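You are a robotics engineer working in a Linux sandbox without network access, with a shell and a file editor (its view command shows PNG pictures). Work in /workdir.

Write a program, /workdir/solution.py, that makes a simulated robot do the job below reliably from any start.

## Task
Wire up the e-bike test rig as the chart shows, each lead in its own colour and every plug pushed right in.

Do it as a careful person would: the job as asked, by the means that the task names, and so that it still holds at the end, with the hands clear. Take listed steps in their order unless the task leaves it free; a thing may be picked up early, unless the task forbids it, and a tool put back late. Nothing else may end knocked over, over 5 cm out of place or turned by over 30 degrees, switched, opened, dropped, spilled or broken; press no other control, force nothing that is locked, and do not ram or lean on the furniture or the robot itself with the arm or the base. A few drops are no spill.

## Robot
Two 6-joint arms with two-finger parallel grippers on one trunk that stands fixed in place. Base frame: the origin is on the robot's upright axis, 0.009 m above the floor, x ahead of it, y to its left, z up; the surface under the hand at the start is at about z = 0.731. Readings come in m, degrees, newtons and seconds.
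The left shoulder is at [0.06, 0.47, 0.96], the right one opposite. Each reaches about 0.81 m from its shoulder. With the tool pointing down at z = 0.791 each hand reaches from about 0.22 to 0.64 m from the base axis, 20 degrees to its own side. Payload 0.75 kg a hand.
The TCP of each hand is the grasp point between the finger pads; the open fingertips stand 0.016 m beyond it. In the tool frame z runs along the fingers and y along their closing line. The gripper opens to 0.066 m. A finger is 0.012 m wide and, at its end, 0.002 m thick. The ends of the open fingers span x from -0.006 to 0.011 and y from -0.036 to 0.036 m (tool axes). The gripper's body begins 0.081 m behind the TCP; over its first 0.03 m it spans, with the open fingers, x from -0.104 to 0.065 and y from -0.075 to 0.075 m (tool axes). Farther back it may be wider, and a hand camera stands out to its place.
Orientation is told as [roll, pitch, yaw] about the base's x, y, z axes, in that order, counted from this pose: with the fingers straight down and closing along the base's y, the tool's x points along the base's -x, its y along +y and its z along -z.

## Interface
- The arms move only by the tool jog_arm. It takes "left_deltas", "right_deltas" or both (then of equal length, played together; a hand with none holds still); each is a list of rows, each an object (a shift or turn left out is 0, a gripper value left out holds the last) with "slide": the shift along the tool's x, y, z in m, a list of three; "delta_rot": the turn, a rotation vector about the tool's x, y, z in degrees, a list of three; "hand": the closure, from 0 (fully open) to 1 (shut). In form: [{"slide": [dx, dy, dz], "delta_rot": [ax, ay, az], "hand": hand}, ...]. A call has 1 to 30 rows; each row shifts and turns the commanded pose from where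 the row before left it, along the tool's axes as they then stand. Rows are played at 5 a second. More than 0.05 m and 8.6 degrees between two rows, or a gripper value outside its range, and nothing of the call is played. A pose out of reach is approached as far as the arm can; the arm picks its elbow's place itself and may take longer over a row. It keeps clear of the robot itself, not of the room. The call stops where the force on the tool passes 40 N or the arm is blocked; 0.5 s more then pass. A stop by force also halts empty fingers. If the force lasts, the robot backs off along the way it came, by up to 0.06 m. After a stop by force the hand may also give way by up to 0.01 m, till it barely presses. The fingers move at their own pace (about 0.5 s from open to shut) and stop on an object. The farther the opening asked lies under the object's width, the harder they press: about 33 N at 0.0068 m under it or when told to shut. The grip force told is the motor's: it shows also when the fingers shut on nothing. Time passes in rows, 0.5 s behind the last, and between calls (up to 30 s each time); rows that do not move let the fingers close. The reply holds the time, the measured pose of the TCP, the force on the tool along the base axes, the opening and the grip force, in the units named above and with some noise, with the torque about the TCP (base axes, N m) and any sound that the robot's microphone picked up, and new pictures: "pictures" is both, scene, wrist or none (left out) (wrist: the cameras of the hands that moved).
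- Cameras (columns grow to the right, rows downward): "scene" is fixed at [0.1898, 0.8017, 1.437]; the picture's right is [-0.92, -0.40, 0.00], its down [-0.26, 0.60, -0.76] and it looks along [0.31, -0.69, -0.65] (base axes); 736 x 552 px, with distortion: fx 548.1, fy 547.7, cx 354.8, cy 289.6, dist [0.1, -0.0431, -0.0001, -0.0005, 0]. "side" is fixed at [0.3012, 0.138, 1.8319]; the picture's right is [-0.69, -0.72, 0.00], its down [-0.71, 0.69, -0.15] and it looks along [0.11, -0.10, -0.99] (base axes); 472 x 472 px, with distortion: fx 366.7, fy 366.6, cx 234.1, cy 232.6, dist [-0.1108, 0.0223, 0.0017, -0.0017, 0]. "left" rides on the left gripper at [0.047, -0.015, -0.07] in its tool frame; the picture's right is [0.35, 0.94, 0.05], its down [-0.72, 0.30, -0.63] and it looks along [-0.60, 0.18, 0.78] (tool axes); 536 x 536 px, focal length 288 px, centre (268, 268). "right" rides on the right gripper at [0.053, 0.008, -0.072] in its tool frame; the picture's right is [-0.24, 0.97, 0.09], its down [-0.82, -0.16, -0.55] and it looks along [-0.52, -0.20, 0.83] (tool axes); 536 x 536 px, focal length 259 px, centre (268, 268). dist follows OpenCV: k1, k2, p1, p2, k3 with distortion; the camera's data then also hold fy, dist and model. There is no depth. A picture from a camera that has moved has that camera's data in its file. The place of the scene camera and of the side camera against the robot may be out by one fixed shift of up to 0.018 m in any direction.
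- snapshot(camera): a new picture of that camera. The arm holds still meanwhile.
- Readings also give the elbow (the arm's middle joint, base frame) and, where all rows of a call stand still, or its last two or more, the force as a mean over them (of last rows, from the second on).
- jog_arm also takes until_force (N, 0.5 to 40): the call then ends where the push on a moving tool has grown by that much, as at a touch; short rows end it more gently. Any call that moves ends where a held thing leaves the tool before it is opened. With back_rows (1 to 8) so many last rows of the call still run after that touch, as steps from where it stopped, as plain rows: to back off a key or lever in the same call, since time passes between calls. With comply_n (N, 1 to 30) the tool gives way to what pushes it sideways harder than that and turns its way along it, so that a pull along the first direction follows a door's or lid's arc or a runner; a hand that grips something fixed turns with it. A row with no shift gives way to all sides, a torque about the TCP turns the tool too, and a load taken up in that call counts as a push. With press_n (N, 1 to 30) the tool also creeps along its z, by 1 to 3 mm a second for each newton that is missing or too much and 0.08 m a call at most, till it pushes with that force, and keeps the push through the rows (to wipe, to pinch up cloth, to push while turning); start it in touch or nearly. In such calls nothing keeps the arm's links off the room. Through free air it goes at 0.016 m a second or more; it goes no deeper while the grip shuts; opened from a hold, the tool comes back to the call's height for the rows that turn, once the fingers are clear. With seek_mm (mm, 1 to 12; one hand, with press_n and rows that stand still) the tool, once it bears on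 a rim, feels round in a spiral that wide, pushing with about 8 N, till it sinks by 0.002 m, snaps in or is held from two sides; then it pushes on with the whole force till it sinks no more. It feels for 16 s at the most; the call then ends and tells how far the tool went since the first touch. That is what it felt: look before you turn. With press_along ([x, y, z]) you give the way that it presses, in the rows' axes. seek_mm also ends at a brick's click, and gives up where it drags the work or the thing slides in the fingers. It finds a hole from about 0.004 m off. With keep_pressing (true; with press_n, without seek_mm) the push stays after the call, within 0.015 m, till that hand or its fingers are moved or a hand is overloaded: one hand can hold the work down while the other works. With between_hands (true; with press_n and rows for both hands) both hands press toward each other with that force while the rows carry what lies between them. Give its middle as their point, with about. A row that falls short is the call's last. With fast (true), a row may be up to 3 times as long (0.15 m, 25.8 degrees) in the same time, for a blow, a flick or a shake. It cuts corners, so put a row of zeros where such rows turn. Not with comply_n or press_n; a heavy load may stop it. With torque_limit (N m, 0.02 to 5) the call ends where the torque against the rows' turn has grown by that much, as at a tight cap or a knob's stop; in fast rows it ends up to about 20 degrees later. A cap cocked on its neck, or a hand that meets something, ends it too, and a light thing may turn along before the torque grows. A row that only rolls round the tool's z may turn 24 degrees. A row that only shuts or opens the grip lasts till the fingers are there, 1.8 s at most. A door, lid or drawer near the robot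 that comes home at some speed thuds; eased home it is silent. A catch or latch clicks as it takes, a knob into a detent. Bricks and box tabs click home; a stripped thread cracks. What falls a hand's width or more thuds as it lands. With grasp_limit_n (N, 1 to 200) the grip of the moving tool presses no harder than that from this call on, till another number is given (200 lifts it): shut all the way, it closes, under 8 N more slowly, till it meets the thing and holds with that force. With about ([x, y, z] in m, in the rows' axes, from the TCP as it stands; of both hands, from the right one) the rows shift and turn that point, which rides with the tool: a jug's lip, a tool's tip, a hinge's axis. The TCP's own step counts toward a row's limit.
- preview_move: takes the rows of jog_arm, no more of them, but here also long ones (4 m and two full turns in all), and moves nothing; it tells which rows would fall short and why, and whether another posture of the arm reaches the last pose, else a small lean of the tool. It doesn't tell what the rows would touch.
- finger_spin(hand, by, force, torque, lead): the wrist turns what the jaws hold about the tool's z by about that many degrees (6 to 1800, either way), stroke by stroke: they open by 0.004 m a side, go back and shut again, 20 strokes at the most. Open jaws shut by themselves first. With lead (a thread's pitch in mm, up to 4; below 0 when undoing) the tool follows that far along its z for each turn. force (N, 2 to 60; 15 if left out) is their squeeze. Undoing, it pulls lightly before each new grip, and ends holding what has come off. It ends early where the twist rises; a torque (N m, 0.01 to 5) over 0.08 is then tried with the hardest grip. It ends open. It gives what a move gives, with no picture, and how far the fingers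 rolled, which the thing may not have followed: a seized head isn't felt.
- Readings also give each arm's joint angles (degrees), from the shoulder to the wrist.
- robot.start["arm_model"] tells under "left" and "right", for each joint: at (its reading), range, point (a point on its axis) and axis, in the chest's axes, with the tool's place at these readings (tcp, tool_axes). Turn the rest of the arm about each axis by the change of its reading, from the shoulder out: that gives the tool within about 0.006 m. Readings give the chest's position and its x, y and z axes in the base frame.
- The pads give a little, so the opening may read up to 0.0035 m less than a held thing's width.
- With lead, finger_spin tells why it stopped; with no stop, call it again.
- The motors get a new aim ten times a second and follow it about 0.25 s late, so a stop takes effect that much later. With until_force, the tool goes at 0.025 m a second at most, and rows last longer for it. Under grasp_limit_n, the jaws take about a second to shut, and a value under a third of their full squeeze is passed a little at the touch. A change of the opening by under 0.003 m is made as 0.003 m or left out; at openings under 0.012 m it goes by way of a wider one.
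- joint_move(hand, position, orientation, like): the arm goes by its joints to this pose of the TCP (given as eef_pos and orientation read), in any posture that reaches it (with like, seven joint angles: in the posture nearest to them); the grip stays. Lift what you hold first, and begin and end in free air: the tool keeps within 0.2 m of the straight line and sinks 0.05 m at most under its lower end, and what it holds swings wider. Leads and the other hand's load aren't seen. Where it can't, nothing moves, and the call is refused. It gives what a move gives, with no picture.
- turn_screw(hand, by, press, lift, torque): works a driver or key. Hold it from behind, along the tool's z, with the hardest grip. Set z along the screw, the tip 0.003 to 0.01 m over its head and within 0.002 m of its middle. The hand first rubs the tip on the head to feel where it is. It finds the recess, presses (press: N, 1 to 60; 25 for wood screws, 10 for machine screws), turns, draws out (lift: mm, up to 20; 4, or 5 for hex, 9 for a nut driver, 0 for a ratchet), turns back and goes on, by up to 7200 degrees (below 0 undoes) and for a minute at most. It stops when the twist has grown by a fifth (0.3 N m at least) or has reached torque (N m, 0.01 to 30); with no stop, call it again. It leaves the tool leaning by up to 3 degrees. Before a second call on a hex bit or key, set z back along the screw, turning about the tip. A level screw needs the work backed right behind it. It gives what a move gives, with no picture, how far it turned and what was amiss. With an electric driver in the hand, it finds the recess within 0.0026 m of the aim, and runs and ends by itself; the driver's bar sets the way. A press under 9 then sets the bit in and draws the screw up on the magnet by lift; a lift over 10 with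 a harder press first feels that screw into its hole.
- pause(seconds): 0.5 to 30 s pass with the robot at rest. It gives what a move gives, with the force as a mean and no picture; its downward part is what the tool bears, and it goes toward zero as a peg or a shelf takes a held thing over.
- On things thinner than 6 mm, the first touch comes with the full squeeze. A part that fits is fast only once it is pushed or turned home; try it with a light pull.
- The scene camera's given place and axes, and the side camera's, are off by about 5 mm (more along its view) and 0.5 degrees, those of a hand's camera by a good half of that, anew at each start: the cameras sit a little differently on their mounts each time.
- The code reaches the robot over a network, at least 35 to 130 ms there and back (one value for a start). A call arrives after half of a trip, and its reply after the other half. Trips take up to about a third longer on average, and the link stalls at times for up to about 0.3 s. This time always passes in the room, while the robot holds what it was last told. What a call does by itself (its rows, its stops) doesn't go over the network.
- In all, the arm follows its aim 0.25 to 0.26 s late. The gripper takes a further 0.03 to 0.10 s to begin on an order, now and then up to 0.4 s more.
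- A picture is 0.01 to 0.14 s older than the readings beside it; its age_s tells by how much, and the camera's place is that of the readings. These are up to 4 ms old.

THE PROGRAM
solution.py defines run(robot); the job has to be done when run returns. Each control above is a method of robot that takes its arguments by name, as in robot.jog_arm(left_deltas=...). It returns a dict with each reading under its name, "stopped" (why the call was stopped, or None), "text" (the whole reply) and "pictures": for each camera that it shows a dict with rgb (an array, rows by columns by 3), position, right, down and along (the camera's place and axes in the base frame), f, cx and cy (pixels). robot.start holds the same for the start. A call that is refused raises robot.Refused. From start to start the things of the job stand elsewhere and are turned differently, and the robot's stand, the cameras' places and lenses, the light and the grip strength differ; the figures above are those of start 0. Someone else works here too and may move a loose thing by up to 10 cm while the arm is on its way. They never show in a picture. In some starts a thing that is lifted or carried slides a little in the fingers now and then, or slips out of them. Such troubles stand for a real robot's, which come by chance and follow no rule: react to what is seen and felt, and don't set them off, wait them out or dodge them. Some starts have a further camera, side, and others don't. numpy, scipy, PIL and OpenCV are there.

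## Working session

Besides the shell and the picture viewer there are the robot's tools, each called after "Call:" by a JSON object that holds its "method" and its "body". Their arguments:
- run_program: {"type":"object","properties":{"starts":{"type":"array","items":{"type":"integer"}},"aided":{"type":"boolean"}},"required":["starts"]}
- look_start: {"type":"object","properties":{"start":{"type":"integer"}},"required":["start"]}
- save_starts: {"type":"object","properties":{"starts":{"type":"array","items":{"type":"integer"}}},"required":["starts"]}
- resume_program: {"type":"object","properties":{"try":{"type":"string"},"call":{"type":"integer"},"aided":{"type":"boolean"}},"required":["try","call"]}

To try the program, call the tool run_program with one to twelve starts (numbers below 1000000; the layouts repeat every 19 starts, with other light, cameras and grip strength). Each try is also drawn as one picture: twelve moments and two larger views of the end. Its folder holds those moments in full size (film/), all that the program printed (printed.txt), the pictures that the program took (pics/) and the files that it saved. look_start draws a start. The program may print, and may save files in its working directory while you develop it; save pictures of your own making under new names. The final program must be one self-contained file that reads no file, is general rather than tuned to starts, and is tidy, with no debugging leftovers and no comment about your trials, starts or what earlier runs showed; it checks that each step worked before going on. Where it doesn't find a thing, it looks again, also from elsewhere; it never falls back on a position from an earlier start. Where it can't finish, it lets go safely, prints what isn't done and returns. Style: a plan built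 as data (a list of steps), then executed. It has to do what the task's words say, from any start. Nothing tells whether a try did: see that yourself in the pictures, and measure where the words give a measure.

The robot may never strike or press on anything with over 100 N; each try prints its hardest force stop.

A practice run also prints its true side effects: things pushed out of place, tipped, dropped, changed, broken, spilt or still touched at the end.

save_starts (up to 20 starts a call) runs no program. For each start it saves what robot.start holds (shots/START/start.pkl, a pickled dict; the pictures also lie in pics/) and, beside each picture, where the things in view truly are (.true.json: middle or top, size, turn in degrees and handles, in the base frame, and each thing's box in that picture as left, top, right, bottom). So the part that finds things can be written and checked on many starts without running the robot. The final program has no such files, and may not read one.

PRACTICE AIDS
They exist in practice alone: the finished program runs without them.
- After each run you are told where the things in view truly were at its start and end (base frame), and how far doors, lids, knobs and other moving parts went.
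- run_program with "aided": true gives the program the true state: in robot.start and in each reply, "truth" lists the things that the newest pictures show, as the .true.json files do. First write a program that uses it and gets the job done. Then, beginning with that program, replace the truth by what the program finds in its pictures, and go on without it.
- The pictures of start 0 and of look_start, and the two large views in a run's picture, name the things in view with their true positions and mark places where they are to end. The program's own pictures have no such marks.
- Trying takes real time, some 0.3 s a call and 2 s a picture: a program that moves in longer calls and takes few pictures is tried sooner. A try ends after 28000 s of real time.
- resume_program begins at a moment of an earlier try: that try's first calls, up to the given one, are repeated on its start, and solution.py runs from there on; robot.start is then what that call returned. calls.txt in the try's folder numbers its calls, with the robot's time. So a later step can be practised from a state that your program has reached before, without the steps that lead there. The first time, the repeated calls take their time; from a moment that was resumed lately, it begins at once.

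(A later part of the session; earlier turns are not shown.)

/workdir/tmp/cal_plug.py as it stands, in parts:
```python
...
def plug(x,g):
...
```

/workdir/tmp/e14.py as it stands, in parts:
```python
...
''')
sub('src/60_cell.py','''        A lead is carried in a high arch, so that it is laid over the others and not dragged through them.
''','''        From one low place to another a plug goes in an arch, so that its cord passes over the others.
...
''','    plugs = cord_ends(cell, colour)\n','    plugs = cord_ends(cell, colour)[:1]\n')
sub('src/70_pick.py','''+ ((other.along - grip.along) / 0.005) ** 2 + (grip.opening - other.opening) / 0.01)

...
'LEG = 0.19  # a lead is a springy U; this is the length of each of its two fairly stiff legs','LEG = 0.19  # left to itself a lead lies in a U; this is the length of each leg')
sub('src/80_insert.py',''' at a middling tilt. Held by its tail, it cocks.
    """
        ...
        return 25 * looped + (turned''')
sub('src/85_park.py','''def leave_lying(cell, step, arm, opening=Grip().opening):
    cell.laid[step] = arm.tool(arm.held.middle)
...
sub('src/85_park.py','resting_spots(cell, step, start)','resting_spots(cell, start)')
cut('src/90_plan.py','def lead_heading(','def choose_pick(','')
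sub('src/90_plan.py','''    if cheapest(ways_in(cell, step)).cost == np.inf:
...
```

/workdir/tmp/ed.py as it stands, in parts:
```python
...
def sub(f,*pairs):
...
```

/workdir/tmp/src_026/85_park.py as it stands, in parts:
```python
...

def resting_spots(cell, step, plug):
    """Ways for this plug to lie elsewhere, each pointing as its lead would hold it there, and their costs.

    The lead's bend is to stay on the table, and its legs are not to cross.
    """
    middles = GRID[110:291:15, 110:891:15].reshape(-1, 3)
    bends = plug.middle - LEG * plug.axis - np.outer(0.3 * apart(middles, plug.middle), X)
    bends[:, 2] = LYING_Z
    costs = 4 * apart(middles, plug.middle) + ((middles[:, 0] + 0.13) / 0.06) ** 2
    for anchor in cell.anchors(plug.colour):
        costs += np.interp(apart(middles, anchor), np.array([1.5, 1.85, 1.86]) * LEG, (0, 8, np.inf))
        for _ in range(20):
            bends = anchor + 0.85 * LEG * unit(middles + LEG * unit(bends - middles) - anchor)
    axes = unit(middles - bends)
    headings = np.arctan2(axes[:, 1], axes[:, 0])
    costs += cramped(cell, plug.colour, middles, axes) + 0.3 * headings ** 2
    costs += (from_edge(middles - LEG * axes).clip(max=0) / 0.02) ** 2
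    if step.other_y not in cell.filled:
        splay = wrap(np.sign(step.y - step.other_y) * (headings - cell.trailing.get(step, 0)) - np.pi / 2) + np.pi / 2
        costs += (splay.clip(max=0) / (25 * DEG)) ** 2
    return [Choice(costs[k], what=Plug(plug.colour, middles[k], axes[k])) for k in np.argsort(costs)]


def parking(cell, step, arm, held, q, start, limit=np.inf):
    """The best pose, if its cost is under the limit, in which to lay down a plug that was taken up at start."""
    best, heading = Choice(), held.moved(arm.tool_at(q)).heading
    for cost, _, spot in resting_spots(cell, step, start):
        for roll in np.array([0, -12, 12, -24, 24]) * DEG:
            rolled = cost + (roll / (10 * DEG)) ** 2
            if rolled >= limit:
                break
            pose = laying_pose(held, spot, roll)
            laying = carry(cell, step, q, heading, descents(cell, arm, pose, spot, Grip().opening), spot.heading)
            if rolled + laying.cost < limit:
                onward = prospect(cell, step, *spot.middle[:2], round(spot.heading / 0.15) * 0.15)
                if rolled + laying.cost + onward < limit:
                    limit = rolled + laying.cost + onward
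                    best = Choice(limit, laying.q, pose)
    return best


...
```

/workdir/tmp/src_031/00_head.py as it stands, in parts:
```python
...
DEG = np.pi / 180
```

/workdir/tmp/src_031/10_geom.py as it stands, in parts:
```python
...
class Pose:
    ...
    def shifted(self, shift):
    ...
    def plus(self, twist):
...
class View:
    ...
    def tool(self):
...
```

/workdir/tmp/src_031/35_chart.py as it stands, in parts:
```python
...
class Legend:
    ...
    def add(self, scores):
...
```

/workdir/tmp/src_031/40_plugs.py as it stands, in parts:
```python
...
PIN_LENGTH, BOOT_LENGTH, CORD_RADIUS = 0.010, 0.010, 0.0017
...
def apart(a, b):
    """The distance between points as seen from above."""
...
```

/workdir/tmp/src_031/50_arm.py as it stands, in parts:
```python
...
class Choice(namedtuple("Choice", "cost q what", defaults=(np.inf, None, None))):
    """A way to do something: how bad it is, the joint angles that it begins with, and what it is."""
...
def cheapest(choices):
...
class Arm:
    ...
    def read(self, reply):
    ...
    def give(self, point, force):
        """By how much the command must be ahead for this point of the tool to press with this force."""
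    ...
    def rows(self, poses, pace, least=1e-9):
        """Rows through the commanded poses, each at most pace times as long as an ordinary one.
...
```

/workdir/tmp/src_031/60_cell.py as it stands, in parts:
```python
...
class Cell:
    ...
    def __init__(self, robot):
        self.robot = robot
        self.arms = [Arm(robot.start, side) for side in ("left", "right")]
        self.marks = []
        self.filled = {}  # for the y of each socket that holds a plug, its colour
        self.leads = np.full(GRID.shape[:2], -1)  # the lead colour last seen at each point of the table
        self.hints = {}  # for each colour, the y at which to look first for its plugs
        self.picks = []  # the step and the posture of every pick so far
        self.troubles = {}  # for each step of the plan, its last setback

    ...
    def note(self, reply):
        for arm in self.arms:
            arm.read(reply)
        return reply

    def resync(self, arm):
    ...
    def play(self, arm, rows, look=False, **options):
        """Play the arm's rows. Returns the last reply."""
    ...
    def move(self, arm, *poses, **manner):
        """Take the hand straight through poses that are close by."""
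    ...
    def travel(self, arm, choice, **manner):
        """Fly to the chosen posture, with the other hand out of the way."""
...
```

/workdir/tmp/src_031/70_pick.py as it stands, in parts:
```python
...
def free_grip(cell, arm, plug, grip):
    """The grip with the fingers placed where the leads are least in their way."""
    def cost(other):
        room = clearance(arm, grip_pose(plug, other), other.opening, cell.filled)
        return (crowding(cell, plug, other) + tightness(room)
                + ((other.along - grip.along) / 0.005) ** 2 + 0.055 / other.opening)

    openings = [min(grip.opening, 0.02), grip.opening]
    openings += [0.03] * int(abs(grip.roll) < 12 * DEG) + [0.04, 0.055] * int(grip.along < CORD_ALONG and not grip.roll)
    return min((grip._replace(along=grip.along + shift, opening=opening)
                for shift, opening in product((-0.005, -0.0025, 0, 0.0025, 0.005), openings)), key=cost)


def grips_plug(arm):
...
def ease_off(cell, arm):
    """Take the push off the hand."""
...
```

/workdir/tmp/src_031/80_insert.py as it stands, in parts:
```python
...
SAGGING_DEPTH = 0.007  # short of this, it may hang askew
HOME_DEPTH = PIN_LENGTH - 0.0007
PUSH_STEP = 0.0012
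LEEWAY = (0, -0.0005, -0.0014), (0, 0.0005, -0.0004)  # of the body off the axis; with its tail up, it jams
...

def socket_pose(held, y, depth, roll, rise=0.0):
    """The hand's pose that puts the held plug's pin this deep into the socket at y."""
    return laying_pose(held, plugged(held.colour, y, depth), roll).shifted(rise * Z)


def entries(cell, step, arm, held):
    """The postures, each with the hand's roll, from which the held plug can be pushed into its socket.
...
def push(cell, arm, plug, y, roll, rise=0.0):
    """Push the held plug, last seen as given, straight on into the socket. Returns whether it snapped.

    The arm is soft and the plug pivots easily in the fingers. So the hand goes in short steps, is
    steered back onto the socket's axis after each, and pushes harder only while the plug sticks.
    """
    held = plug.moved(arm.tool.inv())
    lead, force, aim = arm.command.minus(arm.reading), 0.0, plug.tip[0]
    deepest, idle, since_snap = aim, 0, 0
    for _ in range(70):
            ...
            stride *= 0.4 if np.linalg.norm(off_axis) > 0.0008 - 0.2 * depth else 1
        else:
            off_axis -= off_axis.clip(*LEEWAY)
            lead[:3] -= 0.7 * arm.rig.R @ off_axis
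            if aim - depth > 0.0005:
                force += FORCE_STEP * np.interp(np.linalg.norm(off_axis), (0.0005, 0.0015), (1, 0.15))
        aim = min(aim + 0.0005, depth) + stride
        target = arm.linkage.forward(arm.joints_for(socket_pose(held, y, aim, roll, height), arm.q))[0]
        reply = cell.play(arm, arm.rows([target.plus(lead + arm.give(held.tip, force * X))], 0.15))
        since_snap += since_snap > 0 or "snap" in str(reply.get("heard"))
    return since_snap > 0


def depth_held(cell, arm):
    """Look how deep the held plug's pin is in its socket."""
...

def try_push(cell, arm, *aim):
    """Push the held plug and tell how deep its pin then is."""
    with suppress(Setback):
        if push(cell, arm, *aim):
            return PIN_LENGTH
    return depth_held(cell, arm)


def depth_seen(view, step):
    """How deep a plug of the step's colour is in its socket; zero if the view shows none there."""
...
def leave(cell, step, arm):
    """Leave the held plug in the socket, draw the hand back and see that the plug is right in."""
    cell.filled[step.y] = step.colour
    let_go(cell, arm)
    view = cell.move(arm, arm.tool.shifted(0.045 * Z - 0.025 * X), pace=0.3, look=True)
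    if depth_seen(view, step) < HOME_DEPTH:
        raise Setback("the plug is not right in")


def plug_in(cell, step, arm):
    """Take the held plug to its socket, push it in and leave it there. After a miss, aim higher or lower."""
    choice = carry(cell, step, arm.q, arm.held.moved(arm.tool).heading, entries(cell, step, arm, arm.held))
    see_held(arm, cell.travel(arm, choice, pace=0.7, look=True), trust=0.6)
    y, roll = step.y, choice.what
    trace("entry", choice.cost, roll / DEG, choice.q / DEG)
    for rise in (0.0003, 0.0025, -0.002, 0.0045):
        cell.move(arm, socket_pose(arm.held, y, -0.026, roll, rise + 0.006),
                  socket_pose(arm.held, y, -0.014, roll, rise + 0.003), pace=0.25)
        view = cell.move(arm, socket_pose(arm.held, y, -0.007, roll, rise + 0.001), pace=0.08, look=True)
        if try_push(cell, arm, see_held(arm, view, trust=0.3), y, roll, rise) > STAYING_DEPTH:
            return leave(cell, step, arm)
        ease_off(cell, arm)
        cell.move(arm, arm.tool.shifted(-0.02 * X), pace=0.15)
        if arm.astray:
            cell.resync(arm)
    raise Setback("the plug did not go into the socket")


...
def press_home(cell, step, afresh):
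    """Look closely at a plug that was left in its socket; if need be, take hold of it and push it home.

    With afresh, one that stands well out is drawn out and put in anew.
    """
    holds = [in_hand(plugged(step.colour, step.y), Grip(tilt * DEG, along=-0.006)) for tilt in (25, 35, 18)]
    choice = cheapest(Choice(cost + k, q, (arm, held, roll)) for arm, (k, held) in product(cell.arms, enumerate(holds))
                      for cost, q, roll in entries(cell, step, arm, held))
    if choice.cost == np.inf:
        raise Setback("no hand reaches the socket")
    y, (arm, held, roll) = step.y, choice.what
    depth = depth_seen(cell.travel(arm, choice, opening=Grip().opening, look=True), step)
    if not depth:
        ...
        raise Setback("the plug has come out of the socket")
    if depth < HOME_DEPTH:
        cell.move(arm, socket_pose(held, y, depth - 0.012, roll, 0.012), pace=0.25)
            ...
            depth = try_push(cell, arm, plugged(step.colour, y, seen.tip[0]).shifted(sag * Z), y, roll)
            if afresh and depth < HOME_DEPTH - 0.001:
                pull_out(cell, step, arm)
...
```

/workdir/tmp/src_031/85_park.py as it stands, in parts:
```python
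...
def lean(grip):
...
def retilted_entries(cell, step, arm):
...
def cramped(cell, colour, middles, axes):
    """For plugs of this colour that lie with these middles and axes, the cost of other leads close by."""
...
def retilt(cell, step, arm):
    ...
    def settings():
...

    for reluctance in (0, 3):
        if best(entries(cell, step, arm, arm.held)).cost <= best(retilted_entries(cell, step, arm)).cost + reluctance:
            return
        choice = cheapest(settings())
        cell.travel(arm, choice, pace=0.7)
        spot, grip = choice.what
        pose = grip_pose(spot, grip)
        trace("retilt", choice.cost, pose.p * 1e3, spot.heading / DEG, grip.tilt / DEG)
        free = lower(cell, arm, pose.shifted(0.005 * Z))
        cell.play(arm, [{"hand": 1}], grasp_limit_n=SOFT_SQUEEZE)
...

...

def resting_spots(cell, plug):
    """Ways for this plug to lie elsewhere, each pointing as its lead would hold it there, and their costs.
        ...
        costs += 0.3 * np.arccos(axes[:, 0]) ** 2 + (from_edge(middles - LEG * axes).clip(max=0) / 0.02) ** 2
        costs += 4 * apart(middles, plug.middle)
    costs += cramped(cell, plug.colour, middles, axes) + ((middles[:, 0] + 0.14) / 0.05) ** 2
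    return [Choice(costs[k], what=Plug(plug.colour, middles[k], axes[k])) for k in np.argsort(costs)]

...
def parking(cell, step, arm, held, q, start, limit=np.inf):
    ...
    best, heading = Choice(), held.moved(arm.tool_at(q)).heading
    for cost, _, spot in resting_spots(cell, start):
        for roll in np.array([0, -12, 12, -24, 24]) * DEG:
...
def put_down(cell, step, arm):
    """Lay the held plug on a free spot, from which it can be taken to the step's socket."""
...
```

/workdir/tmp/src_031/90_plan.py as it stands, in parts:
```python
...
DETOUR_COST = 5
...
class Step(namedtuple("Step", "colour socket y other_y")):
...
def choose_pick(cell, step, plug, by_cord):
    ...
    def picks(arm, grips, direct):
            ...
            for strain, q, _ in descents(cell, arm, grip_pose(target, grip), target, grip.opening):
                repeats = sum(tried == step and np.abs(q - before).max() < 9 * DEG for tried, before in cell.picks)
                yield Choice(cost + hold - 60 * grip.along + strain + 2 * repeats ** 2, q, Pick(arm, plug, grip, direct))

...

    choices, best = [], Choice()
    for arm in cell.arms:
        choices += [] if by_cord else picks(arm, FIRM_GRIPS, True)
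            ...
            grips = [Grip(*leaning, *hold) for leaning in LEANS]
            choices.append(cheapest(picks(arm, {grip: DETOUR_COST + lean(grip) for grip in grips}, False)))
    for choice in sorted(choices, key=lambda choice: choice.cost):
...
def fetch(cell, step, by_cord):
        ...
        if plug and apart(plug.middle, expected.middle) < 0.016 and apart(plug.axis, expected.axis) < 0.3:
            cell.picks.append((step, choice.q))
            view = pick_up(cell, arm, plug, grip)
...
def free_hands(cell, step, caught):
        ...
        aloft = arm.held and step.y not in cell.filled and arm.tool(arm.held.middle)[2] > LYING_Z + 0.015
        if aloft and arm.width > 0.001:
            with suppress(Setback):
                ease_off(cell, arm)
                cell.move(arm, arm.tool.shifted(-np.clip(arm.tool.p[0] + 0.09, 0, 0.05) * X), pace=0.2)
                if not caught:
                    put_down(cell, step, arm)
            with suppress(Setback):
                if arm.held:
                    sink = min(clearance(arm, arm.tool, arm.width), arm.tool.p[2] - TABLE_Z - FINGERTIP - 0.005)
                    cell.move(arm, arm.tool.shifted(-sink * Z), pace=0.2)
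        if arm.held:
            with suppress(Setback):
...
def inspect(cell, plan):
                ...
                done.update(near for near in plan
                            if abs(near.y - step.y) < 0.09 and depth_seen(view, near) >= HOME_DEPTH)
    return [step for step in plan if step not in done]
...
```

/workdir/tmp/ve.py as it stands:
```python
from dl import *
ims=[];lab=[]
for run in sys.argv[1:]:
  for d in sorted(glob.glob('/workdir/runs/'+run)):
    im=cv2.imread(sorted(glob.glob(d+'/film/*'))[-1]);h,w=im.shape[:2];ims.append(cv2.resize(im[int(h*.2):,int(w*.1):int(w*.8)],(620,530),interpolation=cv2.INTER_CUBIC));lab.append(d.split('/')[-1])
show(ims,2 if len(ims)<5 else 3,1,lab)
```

```bash
cd /workdir/tmp && cat ed.py && cat > e1.py <<'E'
from ed import *
sub('src/60_cell.py',
'''        self.leads = np.full(''','''        self.snap, self.latched = False, set()  # whether a snap has been heard; the sockets that gave one
        self.leads = np.full(''',
'''        self.picks = []  # the step and the posture of every pick so far''','''        self.picks = []  # the step and the choice of every pick so far''',
'''            arm.read(reply)
        return reply''','''            arm.read(reply)
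        self.snap |= "snap" in str(reply.get("heard"))
        return reply''')
sub('src/80_insert.py',
'''HOME_DEPTH = PIN_LENGTH - 0.0007
''','',
'''def socket_pose(''','''def home_depth(cell, step):
    """How deep the step's plug must be seen to be in. One that was heard to snap in is judged less strictly."""
    return PIN_LENGTH - 0.0007 * (step.y in cell.latched)


def socket_pose(''',
'''straight on into the socket. Returns whether it snapped.''','''straight on into the socket until it snaps.''',
'''        reply = cell.play(arm, arm.rows([target.plus(lead + arm.give(held.tip, force * X))], 0.15))
        since_snap += since_snap > 0 or "snap" in str(reply.get("heard"))
    return since_snap > 0
''','''        cell.play(arm, arm.rows([target.plus(lead + arm.give(held.tip, force * X))], 0.15))
        since_snap += cell.snap
''',
'''def try_push(cell, arm, *aim):
    """Push the held plug and tell how deep its pin then is."""
    with suppress(Setback):
        if push(cell, arm, *aim):
            return PIN_LENGTH
    return depth_held(cell, arm)
''','''def try_push(cell, arm, plug, y, *aim):
    """Push the held plug and tell how deep its pin then is."""
    cell.snap = False
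    with suppress(Setback):
        push(cell, arm, plug, y, *aim)
    if cell.snap:
        cell.latched.add(y)
        return PIN_LENGTH
    return depth_held(cell, arm)
''',
'''    if depth_seen(view, step) < HOME_DEPTH:''','''    if depth_seen(view, step) < home_depth(cell, step):''',
'''    y, roll = step.y, choice.what
''','''    y, roll = step.y, choice.what
    cell.latched.discard(y)
''',
'''    if depth < HOME_DEPTH:''','''    if depth < home_depth(cell, step):''',
'''depth < HOME_DEPTH - 0.001:''','''depth < PIN_LENGTH - 0.0017:''')
sub('src/70_pick.py',
'''    return min((grip._replace(along=grip.along + shift, opening=opening)
                for shift, opening in product((-0.005, -0.0025, 0, 0.0025, 0.005), openings)), key=cost)''',
'''    return min((grip._replace(along=grip.along + shift, opening=opening)
                for shift, opening in product((-0.005, -0.0025, 0, 0.0025), openings)), key=cost)''')
sub('src/85_park.py',
'''def resting_spots(cell, plug):''','''def resting_spots(cell, step, plug):''',
'''        costs += 4 * apart(middles, plug.middle)
    costs += cramped(cell, plug.colour, middles, axes) + ((middles[:, 0] + 0.14) / 0.05) ** 2
''','''        costs += 4 * apart(middles, plug.middle) + 5 * np.abs(middles[:, 1] - step.y)
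    costs += cramped(cell, plug.colour, middles, axes) + ((middles[:, 0] + 0.14) / 0.05) ** 2
    costs += (np.maximum(np.abs(middles[:, 1]) - 0.33, 0) / 0.04) ** 2
''',
'''resting_spots(cell, start):''','''resting_spots(cell, step, start):''',
'''    for reluctance in (0, 3):
        if best(entries(cell, step, arm, arm.held)).cost <= best(retilted_entries(cell, step, arm)).cost + reluctance:
            return
''','''    for reluctance in (0, 3):
        if best(entries(cell, step, arm, arm.held)).cost <= best(retilted_entries(cell, step, arm)).cost + reluctance:
            return
''')
sub('src/90_plan.py',
'''                repeats = sum(tried == step and np.abs(q - before).max() < 9 * DEG for tried, before in cell.picks)
''','''                repeats = sum(np.abs(q - before.q).max() < 9 * DEG for before in tried)
''',
'''    choices, best = [], Choice()
''','''    tried = [choice for earlier, choice in cell.picks if earlier == step]
    detour = DETOUR_COST + 2 * sum(not choice.what.direct for choice in tried[-1:])
    choices, best = [], Choice()
''',
'''{grip: DETOUR_COST + lean(grip) for''','''{grip: detour + lean(grip) for''',
'''cell.picks.append((step, choice.q))''','''cell.picks.append((step, choice))''',
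'''depth_seen(view, near) >= HOME_DEPTH)''','''depth_seen(view, near) >= home_depth(cell, near))''',
'''        if aloft and arm.width > 0.001:
            with suppress(Setback):
                ease_off(cell, arm)
                cell.move(arm, arm.tool.shifted(-np.clip(arm.tool.p[0] + 0.09, 0, 0.05) * X), pace=0.2)
                if not caught:
                    put_down(cell, step, arm)
''','''        if aloft and arm.width > 0.001:
            at_socket = apart(arm.tool(arm.held.tip), step.y * Y) < 0.015
            with suppress(Setback):
                ease_off(cell, arm)
                cell.move(arm, arm.tool.shifted(-np.clip(arm.tool.p[0] + 0.09, 0, 0.05) * X), pace=0.2)
                if not caught and (grips_plug(arm) or not at_socket):
                    at_socket = False
                    put_down(cell, step, arm)
            if at_socket:
                cell.filled[step.y] = step.colour
''')
E
python3 e1.py; grep -n "HOME_DEPTH" ../src/*; grep -n "def apart" -A4 ../src/10_geom.py
```

```text
import os;os.chdir('/workdir')
def sub(f,*pairs):
    s=open(f).read()
    for a,b in zip(pairs[::2],pairs[1::2]):
        assert s.count(a)==1,(f,a,s.count(a));s=s.replace(a,b)
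    open(f,'w').write(s)
def cut(f,a,b,new):
    s=open(f).read();i=s.index(a);j=s.index(b,i) if b else len(s);open(f,'w').write(s[:i]+new+s[j:])
```

```bash
cd /workdir/tmp && grep -n "def apart" -A4 ../src/* && cat > e1.py <<'E'
from ed import *
sub('src/85_park.py',
'''        choice = cheapest(settings())
        cell.travel(arm, choice, pace=0.7)
        spot, grip = choice.what
''','''        choice = cheapest(settings())
        if choice.cost == np.inf or abs(choice.what[1].tilt - np.arcsin(arm.held.axis[2])) < 3 * DEG:
            return
        cell.travel(arm, choice, pace=0.7)
        spot, grip = choice.what
''')
E
python3 e1.py; cd ..; ./mk.sh tmp/full.py
```

```text
../src/40_plugs.py:49:def apart(a, b):
../src/40_plugs.py-50-    """The distance between points as seen from above."""
../src/40_plugs.py-51-    return np.linalg.norm((a - b)[..., :2], axis=-1)
../src/40_plugs.py-52-
../src/40_plugs.py-53-
```

Call:
{"method": "run_program", "body": {"starts": [38,32,20,114,13,146,49,50]}}

```text
start 38: the program ran to its end; ended at 746 s after 513 calls; force stops 0; side effects: none; picture: runs/032_start38/film.png
truly, at the start (base frame, m): yellow lead middle [0.545, 0.291, 0.761]; yellow plug middle [0.55, 0.417, 0.751], turned -4.0 degrees; yellow plug middle [0.598, 0.398, 0.751], turned -26.0 degrees; red lead middle [0.49, 0.181, 0.75]; red plug middle [0.419, 0.075, 0.752], turned 156.0 degrees; red plug middle [0.464, 0.063, 0.752], turned 158.0 degrees; purple lead middle [0.531, 0.13, 0.75]; purple plug middle [0.499, 0.01, 0.752], turned 173.0 degrees; purple plug middle [0.548, 0.005, 0.752], turned -1.0 degrees; green lead middle [0.392, 0.614, 0.745]; green plug middle [0.432, 0.733, 0.751], turned -30.0 degrees;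 green plug middle [0.473, 0.709, 0.751], turned -30.0 degrees; orange lead middle [0.405, 0.398, 0.748]; orange plug middle [0.42, 0.522, 0.752], turned -18.0 degrees; orange plug middle [0.465, 0.507, 0.752], turned -14.0 degrees; blue lead middle [0.557, 0.637, 0.748]
truly, at the end (base frame, m): yellow lead middle [0.557, 0.559, 0.759]; yellow plug middle [0.665, 0.497, 0.78], turned -93.0 degrees; yellow plug middle [0.669, 0.582, 0.779], turned 87.0 degrees; red lead middle [0.577, 0.609, 0.765]; red plug middle [0.677, 0.751, 0.779], turned 88.0 degrees; red plug middle [0.663, 0.457, 0.779], turned 86.0 degrees; purple lead middle [0.559, 0.275, 0.764]; purple plug middle [0.648, 0.127, 0.779], turned 89.0 degrees; purple plug middle [0.661, 0.417, 0.779], turned 90.0 degrees; green lead middle [0.592, 0.525, 0.772]; green plug middle [0.66, 0.377, 0.78], turned 92.0 degrees; green plug middle [0.673, 0.666, 0.779], turned -91.0 degrees; orange lead middle [0.58, 0.193, 0.771]; orange plug middle [0.644, 0.042, 0.779], turned -93.0 degrees; orange plug middle [0.658, 0.337, 0.779], turned 87.0 degrees; blue lead middle [0.535, 0.263, 0.759]
12 of 12 plugs are right in.
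real 1070 cpu 48 pics 103

start 32: the program ran to its end; ended at 742 s after 499 calls; force stops 0; side effects: none; picture: runs/032_start32/film.png
truly, at the start (base frame, m): yellow lead middle [0.552, 0.349, 0.748]; yellow plug middle [0.491, 0.458, 0.752], turned 19.0 degrees; yellow plug middle [0.537, 0.473, 0.752], turned 28.0 degrees; red lead middle [0.442, 0.256, 0.748]; red plug middle [0.417, 0.134, 0.752], turned 0.0 degrees; red plug middle [0.464, 0.132, 0.752], turned 180.0 degrees; purple lead middle [0.42, 0.185, 0.753]; purple plug middle [0.443, 0.065, 0.752], turned -6.0 degrees; purple plug middle [0.511, 0.104, 0.752], turned -143.0 degrees; green lead middle [0.465, 0.674, 0.748]; green plug middle [0.42, 0.791, 0.752], turned 12.0 degrees; green plug middle [0.467, 0.799, 0.752], turned 10.0 degrees; orange lead middle [0.52, 0.419, 0.749]; orange plug middle [0.482, 0.537, 0.752], turned 4.0 degrees; orange plug middle [0.53, 0.54, 0.752], turned -176.0 degrees; blue lead middle [0.596, 0.647, 0.748]
truly, at the end (base frame, m): yellow lead middle [0.529, 0.577, 0.758]; yellow plug middle [0.65, 0.619, 0.779], turned -90.0 degrees; yellow plug middle [0.647, 0.534, 0.779], turned -89.0 degrees; red lead middle [0.556, 0.645, 0.765]; red plug middle [0.646, 0.495, 0.779], turned 85.0 degrees; red plug middle [0.655, 0.789, 0.78], turned 73.0 degrees; purple lead middle [0.549, 0.313, 0.769]; purple plug middle [0.637, 0.165, 0.779], turned 114.0 degrees; purple plug middle [0.645, 0.454, 0.78], turned 87.0 degrees; green lead middle [0.575, 0.562, 0.769]; green plug middle [0.644, 0.414, 0.779], turned 88.0 degrees; green plug middle [0.652, 0.704, 0.779], turned -88.0 degrees; orange lead middle [0.546, 0.23, 0.76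]; orange plug middle [0.643, 0.374, 0.779], turned -92.0 degrees; orange plug middle [0.634, 0.08, 0.779], turned -71.0 degrees; blue lead middle [0.538, 0.289, 0.767]
12 of 12 plugs are right in.
real 1060 cpu 45 pics 97

start 20: the program ran to its end; ended at 1715 s after 1267 calls; force stops 0; side effects: none; picture: runs/032_start20/film.png
truly, at the start (base frame, m): yellow lead middle [0.453, 0.178, 0.757]; yellow plug middle [0.461, 0.299, 0.755], turned -12.0 degrees; yellow plug middle [0.508, 0.288, 0.755], turned -12.0 degrees; red lead middle [0.485, 0.1, 0.753]; red plug middle [0.475, -0.015, 0.755], turned -161.0 degrees; red plug middle [0.526, -0.025, 0.755], turned -170.0 degrees; purple lead middle [0.51, -0.066, 0.755]; purple plug middle [0.518, -0.19, 0.755], turned 16.0 degrees; purple plug middle [0.565, -0.177, 0.755], turned 15.0 degrees; green lead middle [0.398, 0.478, 0.752]; green plug middle [0.325, 0.58, 0.755], turned 26.0 degrees; green plug middle [0.368, 0.6, 0.755], turned 25.0 degrees; orange lead middle [0.48, 0.097, 0.753]; orange plug middle [0.402, 0.198, 0.755], turned 25.0 degrees; orange plug middle [0.447, 0.214, 0.755], turned -155.0 degrees; blue lead middle [0.506, 0.463, 0.752]
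truly, at the end (base frame, m): yellow lead middle [0.48, 0.367, 0.764]; yellow plug middle [0.593, 0.416, 0.783], turned -80.0 degrees; yellow plug middle [0.604, 0.331, 0.783], turned -40.0 degrees; red lead middle [0.496, 0.427, 0.77]; red plug middle [0.608, 0.292, 0.783], turned -85.0 degrees; red plug middle [0.573, 0.584, 0.783], turned 97.0 degrees; purple lead middle [0.535, 0.095, 0.766]; purple plug middle [0.648, -0.036, 0.783], turned 104.0 degrees; purple plug middle [0.613, 0.252, 0.783], turned 90.0 degrees; green lead middle [0.504, 0.346, 0.771]; green plug middle [0.583, 0.5, 0.783], turned 97.0 degrees; green plug middle [0.618, 0.213, 0.784], turned -167.0 degrees; orange lead middle [0.547, 0.015, 0.767]; orange plug middle [0.622, 0.172, 0.782], turned -16.0 degrees; orange plug middle [0.658, -0.12, 0.783], turned 96.0 degrees; blue lead middle [0.589, 0.023, 0.766]
12 of 12 plugs are right in.
real 2225 cpu 81 pics 202

start 114: the program ran to its end; ended at 970 s after 719 calls; force stops 1, the hardest at 40 N; side effects: none; picture: runs/032_start114/film.png
truly, at the start (base frame, m): yellow lead middle [0.545, 0.291, 0.764]; yellow plug middle [0.55, 0.417, 0.754], turned -4.0 degrees; yellow plug middle [0.598, 0.398, 0.754], turned -26.0 degrees; red lead middle [0.49, 0.181, 0.753]; red plug middle [0.419, 0.075, 0.755], turned 156.0 degrees; red plug middle [0.464, 0.063, 0.755], turned 158.0 degrees; purple lead middle [0.531, 0.13, 0.753]; purple plug middle [0.499, 0.01, 0.755], turned 173.0 degrees; purple plug middle [0.548, 0.005, 0.755], turned -1.0 degrees; green lead middle [0.392, 0.614, 0.748]; green plug middle [0.432, 0.733, 0.754], turned -30.0 degrees; green plug middle [0.473, 0.709, 0.754],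 turned -30.0 degrees; orange lead middle [0.405, 0.398, 0.751]; orange plug middle [0.42, 0.522, 0.755], turned -18.0 degrees; orange plug middle [0.465, 0.507, 0.755], turned -14.0 degrees; blue lead middle [0.557, 0.637, 0.751]
truly, at the end (base frame, m): yellow lead middle [0.549, 0.546, 0.763]; yellow plug middle [0.669, 0.582, 0.782], turned -86.0 degrees; yellow plug middle [0.665, 0.497, 0.782], turned -93.0 degrees; red lead middle [0.576, 0.609, 0.767]; red plug middle [0.663, 0.457, 0.782], turned 89.0 degrees; red plug middle [0.677, 0.751, 0.782], turned -94.0 degrees; purple lead middle [0.559, 0.276, 0.764]; purple plug middle [0.66, 0.416, 0.782], turned 89.0 degrees; purple plug middle [0.648, 0.127, 0.782], turned 83.0 degrees; green lead middle [0.591, 0.525, 0.773]; green plug middle [0.659, 0.377, 0.783], turned -99.0 degrees; green plug middle [0.673, 0.666, 0.782], turned -94.0 degrees; orange lead middle [0.58, 0.192, 0.774]; orange plug middle [0.644, 0.042, 0.782], turned -94.0 degrees; orange plug middle [0.658, 0.337, 0.782], turned 87.0 degrees; blue lead middle [0.635, 0.211, 0.773]
12 of 12 plugs are right in.
real 1324 cpu 55 pics 133

start 13: the program ran to its end; ended at 1342 s after 852 calls; force stops 0; side effects: none; picture: runs/032_start13/film.png
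truly, at the start (base frame, m): yellow lead middle [0.532, -0.351, 0.752]; yellow plug middle [0.471, -0.242, 0.756], turned 19.0 degrees; yellow plug middle [0.517, -0.227, 0.756], turned 28.0 degrees; red lead middle [0.422, -0.444, 0.752]; red plug middle [0.397, -0.566, 0.756], turned 0.0 degrees; red plug middle [0.444, -0.567, 0.756], turned 180.0 degrees; purple lead middle [0.4, -0.515, 0.757]; purple plug middle [0.423, -0.635, 0.756], turned -6.0 degrees; purple plug middle [0.491, -0.595, 0.756], turned -143.0 degrees; green lead middle [0.445, -0.026, 0.752]; green plug middle [0.4, 0.091, 0.756], turned 12.0 degrees; green plug middle [0.447, 0.099, 0.756], turned 10.0 degrees; orange lead middle [0.5, -0.281, 0.754]; orange plug middle [0.462, -0.163, 0.756], turned 4.0 degrees; orange plug middle [0.51, -0.16, 0.756], turned -176.0 degrees; blue lead middle [0.576, -0.053, 0.752]
truly, at the end (base frame, m): yellow lead middle [0.561, -0.106, 0.779]; yellow plug middle [0.63, -0.081, 0.783], turned 79.0 degrees; yellow plug middle [0.627, -0.166, 0.783], turned -36.0 degrees; red lead middle [0.537, -0.063, 0.776]; red plug middle [0.626, -0.205, 0.784], turned -20.0 degrees; red plug middle [0.635, 0.089, 0.784], turned 86.0 degrees; purple lead middle [0.524, -0.387, 0.774]; purple plug middle [0.625, -0.245, 0.784], turned -94.0 degrees; purple plug middle [0.617, -0.535, 0.784], turned -92.0 degrees; green lead middle [0.55, -0.128, 0.778]; green plug middle [0.632, 0.004, 0.784], turned -93.0 degrees; green plug middle [0.624, -0.285, 0.784], turned -92.0 degrees; orange lead middle [0.527, -0.471, 0.763]; orange plug middle [0.623, -0.326, 0.783], turned 20.0 degrees; orange plug middle [0.614, -0.62, 0.783], turned -89.0 degrees; blue lead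 middle [0.504, -0.401, 0.766]
12 of 12 plugs are right in.
real 2021 cpu 73 pics 150

start 146: the program ran to its end; ended at 1358 s after 871 calls; force stops 0; side effects: none; picture: runs/032_start146/film.png
truly, at the start (base frame, m): yellow lead middle [0.532, -0.351, 0.752]; yellow plug middle [0.471, -0.242, 0.756], turned 19.0 degrees; yellow plug middle [0.517, -0.227, 0.756], turned 28.0 degrees; red lead middle [0.422, -0.444, 0.752]; red plug middle [0.397, -0.566, 0.756], turned 0.0 degrees; red plug middle [0.444, -0.567, 0.756], turned 180.0 degrees; purple lead middle [0.4, -0.515, 0.757]; purple plug middle [0.423, -0.634, 0.756], turned -6.0 degrees; purple plug middle [0.491, -0.595, 0.756], turned -143.0 degrees; green lead middle [0.445, -0.026, 0.752]; green plug middle [0.4, 0.091, 0.756], turned 12.0 degrees; green plug middle [0.447, 0.099, 0.756], turned 10.0 degrees; orange lead middle [0.5, -0.281, 0.754]; orange plug middle [0.462, -0.163, 0.756], turned 4.0 degrees; orange plug middle [0.51, -0.16, 0.756], turned -176.0 degrees; blue lead middle [0.576, -0.053, 0.752]
truly, at the end (base frame, m): yellow lead middle [0.516, -0.12, 0.764]; yellow plug middle [0.627, -0.165, 0.783], turned 55.0 degrees; yellow plug middle [0.63, -0.081, 0.783], turned 87.0 degrees; red lead middle [0.537, -0.059, 0.766]; red plug middle [0.626, -0.205, 0.783], turned 88.0 degrees; red plug middle [0.635, 0.089, 0.783], turned -91.0 degrees; purple lead middle [0.549, -0.388, 0.774]; purple plug middle [0.617, -0.534, 0.784], turned 89.0 degrees; purple plug middle [0.625, -0.245, 0.784], turned 136.0 degrees; green lead middle [0.548, -0.143, 0.777]; green plug middle [0.624, -0.285, 0.783], turned -92.0 degrees; green plug middle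 [0.632, 0.004, 0.784], turned 90.0 degrees; orange lead middle [0.534, -0.478, 0.77]; orange plug middle [0.614, -0.62, 0.783], turned -92.0 degrees; orange plug middle [0.623, -0.326, 0.783], turned -3.0 degrees; blue lead middle [0.522, -0.403, 0.764]
12 of 12 plugs are right in.
real 1919 cpu 77 pics 158

start 49: the program ran to its end; ended at 800 s after 496 calls; force stops 0; side effects: none; picture: runs/032_start49/film.png
truly, at the start (base frame, m): yellow lead middle [0.602, 0.294, 0.752]; yellow plug middle [0.534, 0.395, 0.755], turned 27.0 degrees; yellow plug middle [0.577, 0.417, 0.755], turned -154.0 degrees; red lead middle [0.477, 0.203, 0.753]; red plug middle [0.431, 0.087, 0.755], turned 169.0 degrees; red plug middle [0.477, 0.078, 0.755], turned 169.0 degrees; purple lead middle [0.533, 0.101, 0.751]; purple plug middle [0.476, -0.01, 0.755], turned -16.0 degrees; purple plug middle [0.522, -0.023, 0.755], turned 163.0 degrees; green lead middle [0.396, 0.575, 0.751]; green plug middle [0.425, 0.697, 0.755], turned -24.0 degrees; green plug middle [0.468, 0.677, 0.755], turned -24.0 degrees; orange lead middle [0.501, 0.348, 0.753]; orange plug middle [0.465, 0.466, 0.755], turned -175.0 degrees; orange plug middle [0.513, 0.474, 0.755], turned -175.0 degrees; blue lead middle [0.594, 0.6, 0.751]
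truly, at the end (base frame, m): yellow lead middle [0.538, 0.486, 0.764]; yellow plug middle [0.646, 0.453, 0.783], turned 88.0 degrees; yellow plug middle [0.647, 0.538, 0.783], turned -86.0 degrees; red lead middle [0.554, 0.562, 0.769]; red plug middle [0.649, 0.708, 0.783], turned 125.0 degrees; red plug middle [0.645, 0.414, 0.783], turned 87.0 degrees; purple lead middle [0.547, 0.222, 0.785]; purple plug middle [0.641, 0.084, 0.783], turned 90.0 degrees; purple plug middle [0.645, 0.373, 0.783], turned -88.0 degrees; green lead middle [0.55, 0.48, 0.77]; green plug middle [0.648, 0.623, 0.783], turned -83.0 degrees; green plug middle [0.644, 0.333, 0.783], turned 84.0 degrees; orange lead middle [0.558, 0.149, 0.772]; orange plug middle [0.639, -0.001, 0.783], turned -92.0 degrees; orange plug middle [0.644, 0.293, 0.783], turned 86.0 degrees; blue lead middle [0.552, 0.204, 0.771]
12 of 12 plugs are right in.
real 1088 cpu 52 pics 101

start 50: the program ran to its end; ended at 1040 s after 640 calls; force stops 0; side effects: none; picture: runs/032_start50/film.png
truly, at the start (base frame, m): yellow lead middle [0.378, -0.12, 0.737]; yellow plug middle [0.393, 0.005, 0.738], turned 168.0 degrees; yellow plug middle [0.435, -0.012, 0.738], turned 165.0 degrees; red lead middle [0.267, -0.242, 0.737]; red plug middle [0.238, -0.367, 0.738], turned -3.0 degrees; red plug middle [0.284, -0.36, 0.738], turned -12.0 degrees; purple lead middle [0.301, -0.165, 0.737]; purple plug middle [0.348, -0.285, 0.738], turned 24.0 degrees; purple plug middle [0.386, -0.252, 0.739], turned -13.0 degrees; green lead middle [0.283, 0.255, 0.734]; green plug middle [0.267, 0.379, 0.738], turned -2.0 degrees; green plug middle [0.315, 0.376, 0.738], turned -3.0 degrees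; orange lead middle [0.304, -0.198, 0.735]; orange plug middle [0.288, -0.067, 0.739], turned -141.0 degrees; orange plug middle [0.355, -0.088, 0.738], turned -8.0 degrees; blue lead middle [0.366, 0.231, 0.734]
truly, at the end (base frame, m): yellow lead middle [0.39, 0.11, 0.744]; yellow plug middle [0.511, 0.145, 0.765], turned -22.0 degrees; yellow plug middle [0.506, 0.06, 0.765], turned 84.0 degrees; red lead middle [0.442, 0.172, 0.754]; red plug middle [0.521, 0.314, 0.766], turned -70.0 degrees; red plug middle [0.503, 0.021, 0.766], turned 80.0 degrees; purple lead middle [0.404, -0.148, 0.757]; purple plug middle [0.484, -0.309, 0.766], turned -94.0 degrees; purple plug middle [0.501, -0.02, 0.766], turned 84.0 degrees; green lead middle [0.411, 0.088, 0.755]; green plug middle [0.516, 0.229, 0.766], turned -128.0 degrees; green plug middle [0.499, -0.06, 0.765], turned -89.0 degrees; orange lead middle [0.394, -0.244, 0.75]; orange plug middle [0.478, -0.394, 0.765], turned -98.0 degrees; orange plug middle [0.496, -0.1, 0.765], turned -92.0 degrees; blue lead middle [0.406, -0.225, 0.747]
12 of 12 plugs are right in.
real 1610 cpu 64 pics 127
```

```bash
cd /workdir/tmp && ls ../runs/032_start38 ../runs/032_start38/film | head -40; python3 t39.py '032*' 500; python3 t45.py '032*' | head -40; python3 ve.py '032*'
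```

```text
../runs/032_start38:
calls.txt
film
film.png
log.pkl
pics
printed.txt
solution.py
trace.txt

../runs/032_start38/film:
00_0s.png
01_39s.png
02_65s.png
03_103s.png
04_137s.png
05_193s.png
06_240s.png
07_331s.png
08_409s.png
09_561s.png
10_658s.png
11_746s.png
032_start114  Yc Yp Bc!I153 Bp Rc Rp Pp Pc!I379 Oc*!F413!I478!I501 Op Gp!I601 Gc!I688
032_start13  Oc Op~~ Yc Yp Bc+ Bp Gp~~!R351+~!I425!?464!?465~~!R501++~ Gc Rc Rp~ Pp!I759!I786 Pc
032_start146  Oc Op Yc Yp Bc+ Bp~ Rc Rp~ Pp!R529!I585 Pc Gp~~!R727+~!I801 Gc
032_start20  Bc!I71 Bp!I141!I169!I203!I232!I261!I297!I325 Yc Yp Rc Rp Oc!I544!I578 Op~~ Pp~~ Pc Gp Gc Bp!I910!I939!I976!I1005!I1034!I1071!I1099!I1159!I1187!I1229
032_start32  Bc Bp Oc Op Yc Yp Gp Gc Rc Rp Pp Pc
032_start38  Yc Yp Bc Bp Rc Rp Pp!G263 Pc Oc Op Gp Gc
032_start49  Bc Bp Oc Op+ Yc Yp Rc Rp Pp Pc Gp Gc
032_start50  Yc Yp Bc+ Bp Rc Rp Oc Op Pp Pc~!R453+!R471+!G488~ Gp Gc
13#75 y-0.35 r c6 hd-94 t25 r0 (x13 z9 t11 s0.7) c5 hd29 t25 w12 -> (x13 z9 t11 s0.8)
13#86 y-0.35 r c6 hd-94 t25 r0 (x13 z9 t11 s0.8) c4 hd29 t25 w12 -> (x13 z9 t11 s0.8)
13#325 y0.27 l c17 hd102 t12 r0 (x2 z12 t8 s0.8) c21 hd-29 t32 w11 -> (x-2 z16 t25 s0.9)
13#339 y0.27 l c17 hd102 t12 r0 (x-2 z16 t25 s0.9) c21 hd-29 t32 w11 -> (x-2 z16 t25 s1.0)
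13#385 y0.27 r c17 hd-107 t25 r0 (x4 z14 t27 s0.9) c21 hd0 t32 w12 -> (x4 z14 t29 s0.8)
13#480 y0.27 r c19 hd-127 t12 r0 (x-1 z5 t26 s0.9) c22 hd-29 t32 w11 -> (x-1 z5 t27 s0.9)
13#491 y0.27 r c19 hd-127 t12 r0 (x-1 z5 t27 s0.9) c22 hd-29 t32 w11 -> (x-1 z5 t27 s0.9)
13#549 y0.27 r c14 hd-97 t37 r0 (x4 z11 t39 s0.9) c22 hd-29 t32 w12 -> (x4 z11 t38 s0.8)
13#669 y0.35 l c7 hd71 t12 r-9 (x2 z12 t11 s0.8) c6 hd-29 t32 w11 -> (x0 z13 t29 s1.0)
46#350 y-0.18 r c7 hd107 t31 r0 (x6 z10 t43 s1.0) c7 hd-29 t32 w12 -> (x6 z11 t39 s0.9)
46#441 y0.35 l c12 hd49 t19 r-18 (x-0 z16 t17 s0.9) c6 hd-29 t32 w11 -> (x-0 z15 t30 s0.9)
46#706 y0.27 l c15 hd103 t12 r0 (x4 z10 t9 s0.7) c20 hd0 t32 w11 -> (x0 z13 t23 s0.9)
46#717 y0.27 l c15 hd103 t12 r0 (x0 z13 t23 s0.9) c20 hd0 t32 w11 -> (x-0 z13 t24 s0.9)
46#761 y0.27 r c14 hd-88 t37 r0 (x1 z13 t34 s0.8) c20 hd29 t32 w12 -> (x1 z14 t34 s0.8)
20#637 y-0.35 r c10 hd-82 t0 r9 (x5 z8 t-0 s0.7) c6 hd0 t32 w11 -> (x3 z10 t18 s0.9)
20#649 y-0.35 r c10 hd-82 t0 r9 (x3 z10 t18 s0.9) c6 hd0 t32 w11 -> (x3 z10 t20 s1.0)
20#696 y-0.27 r c22 hd-69 t12 r18 (x3 z11 t12 s0.7) c15 hd29 t39 w11 -> (x0 z15 t24 s1.0)
20#709 y-0.27 r c22 hd-69 t12 r18 (x0 z15 t24 s1.0) c15 hd29 t39 w11 -> (x1 z14 t30 s1.0)
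50#443 y0.02 r c9 hd61 t12 r9 (x-1 z5 t15 s0.9) c5 hd-29 t25 w11 -> (x-4 z8 t23 s0.8)
50#500 y0.02 r c1 hd38 t25 r0 (x5 z9 t40 s1.0) c4 hd29 t25 w11 -> (x5 z9 t40 s1.0)
```

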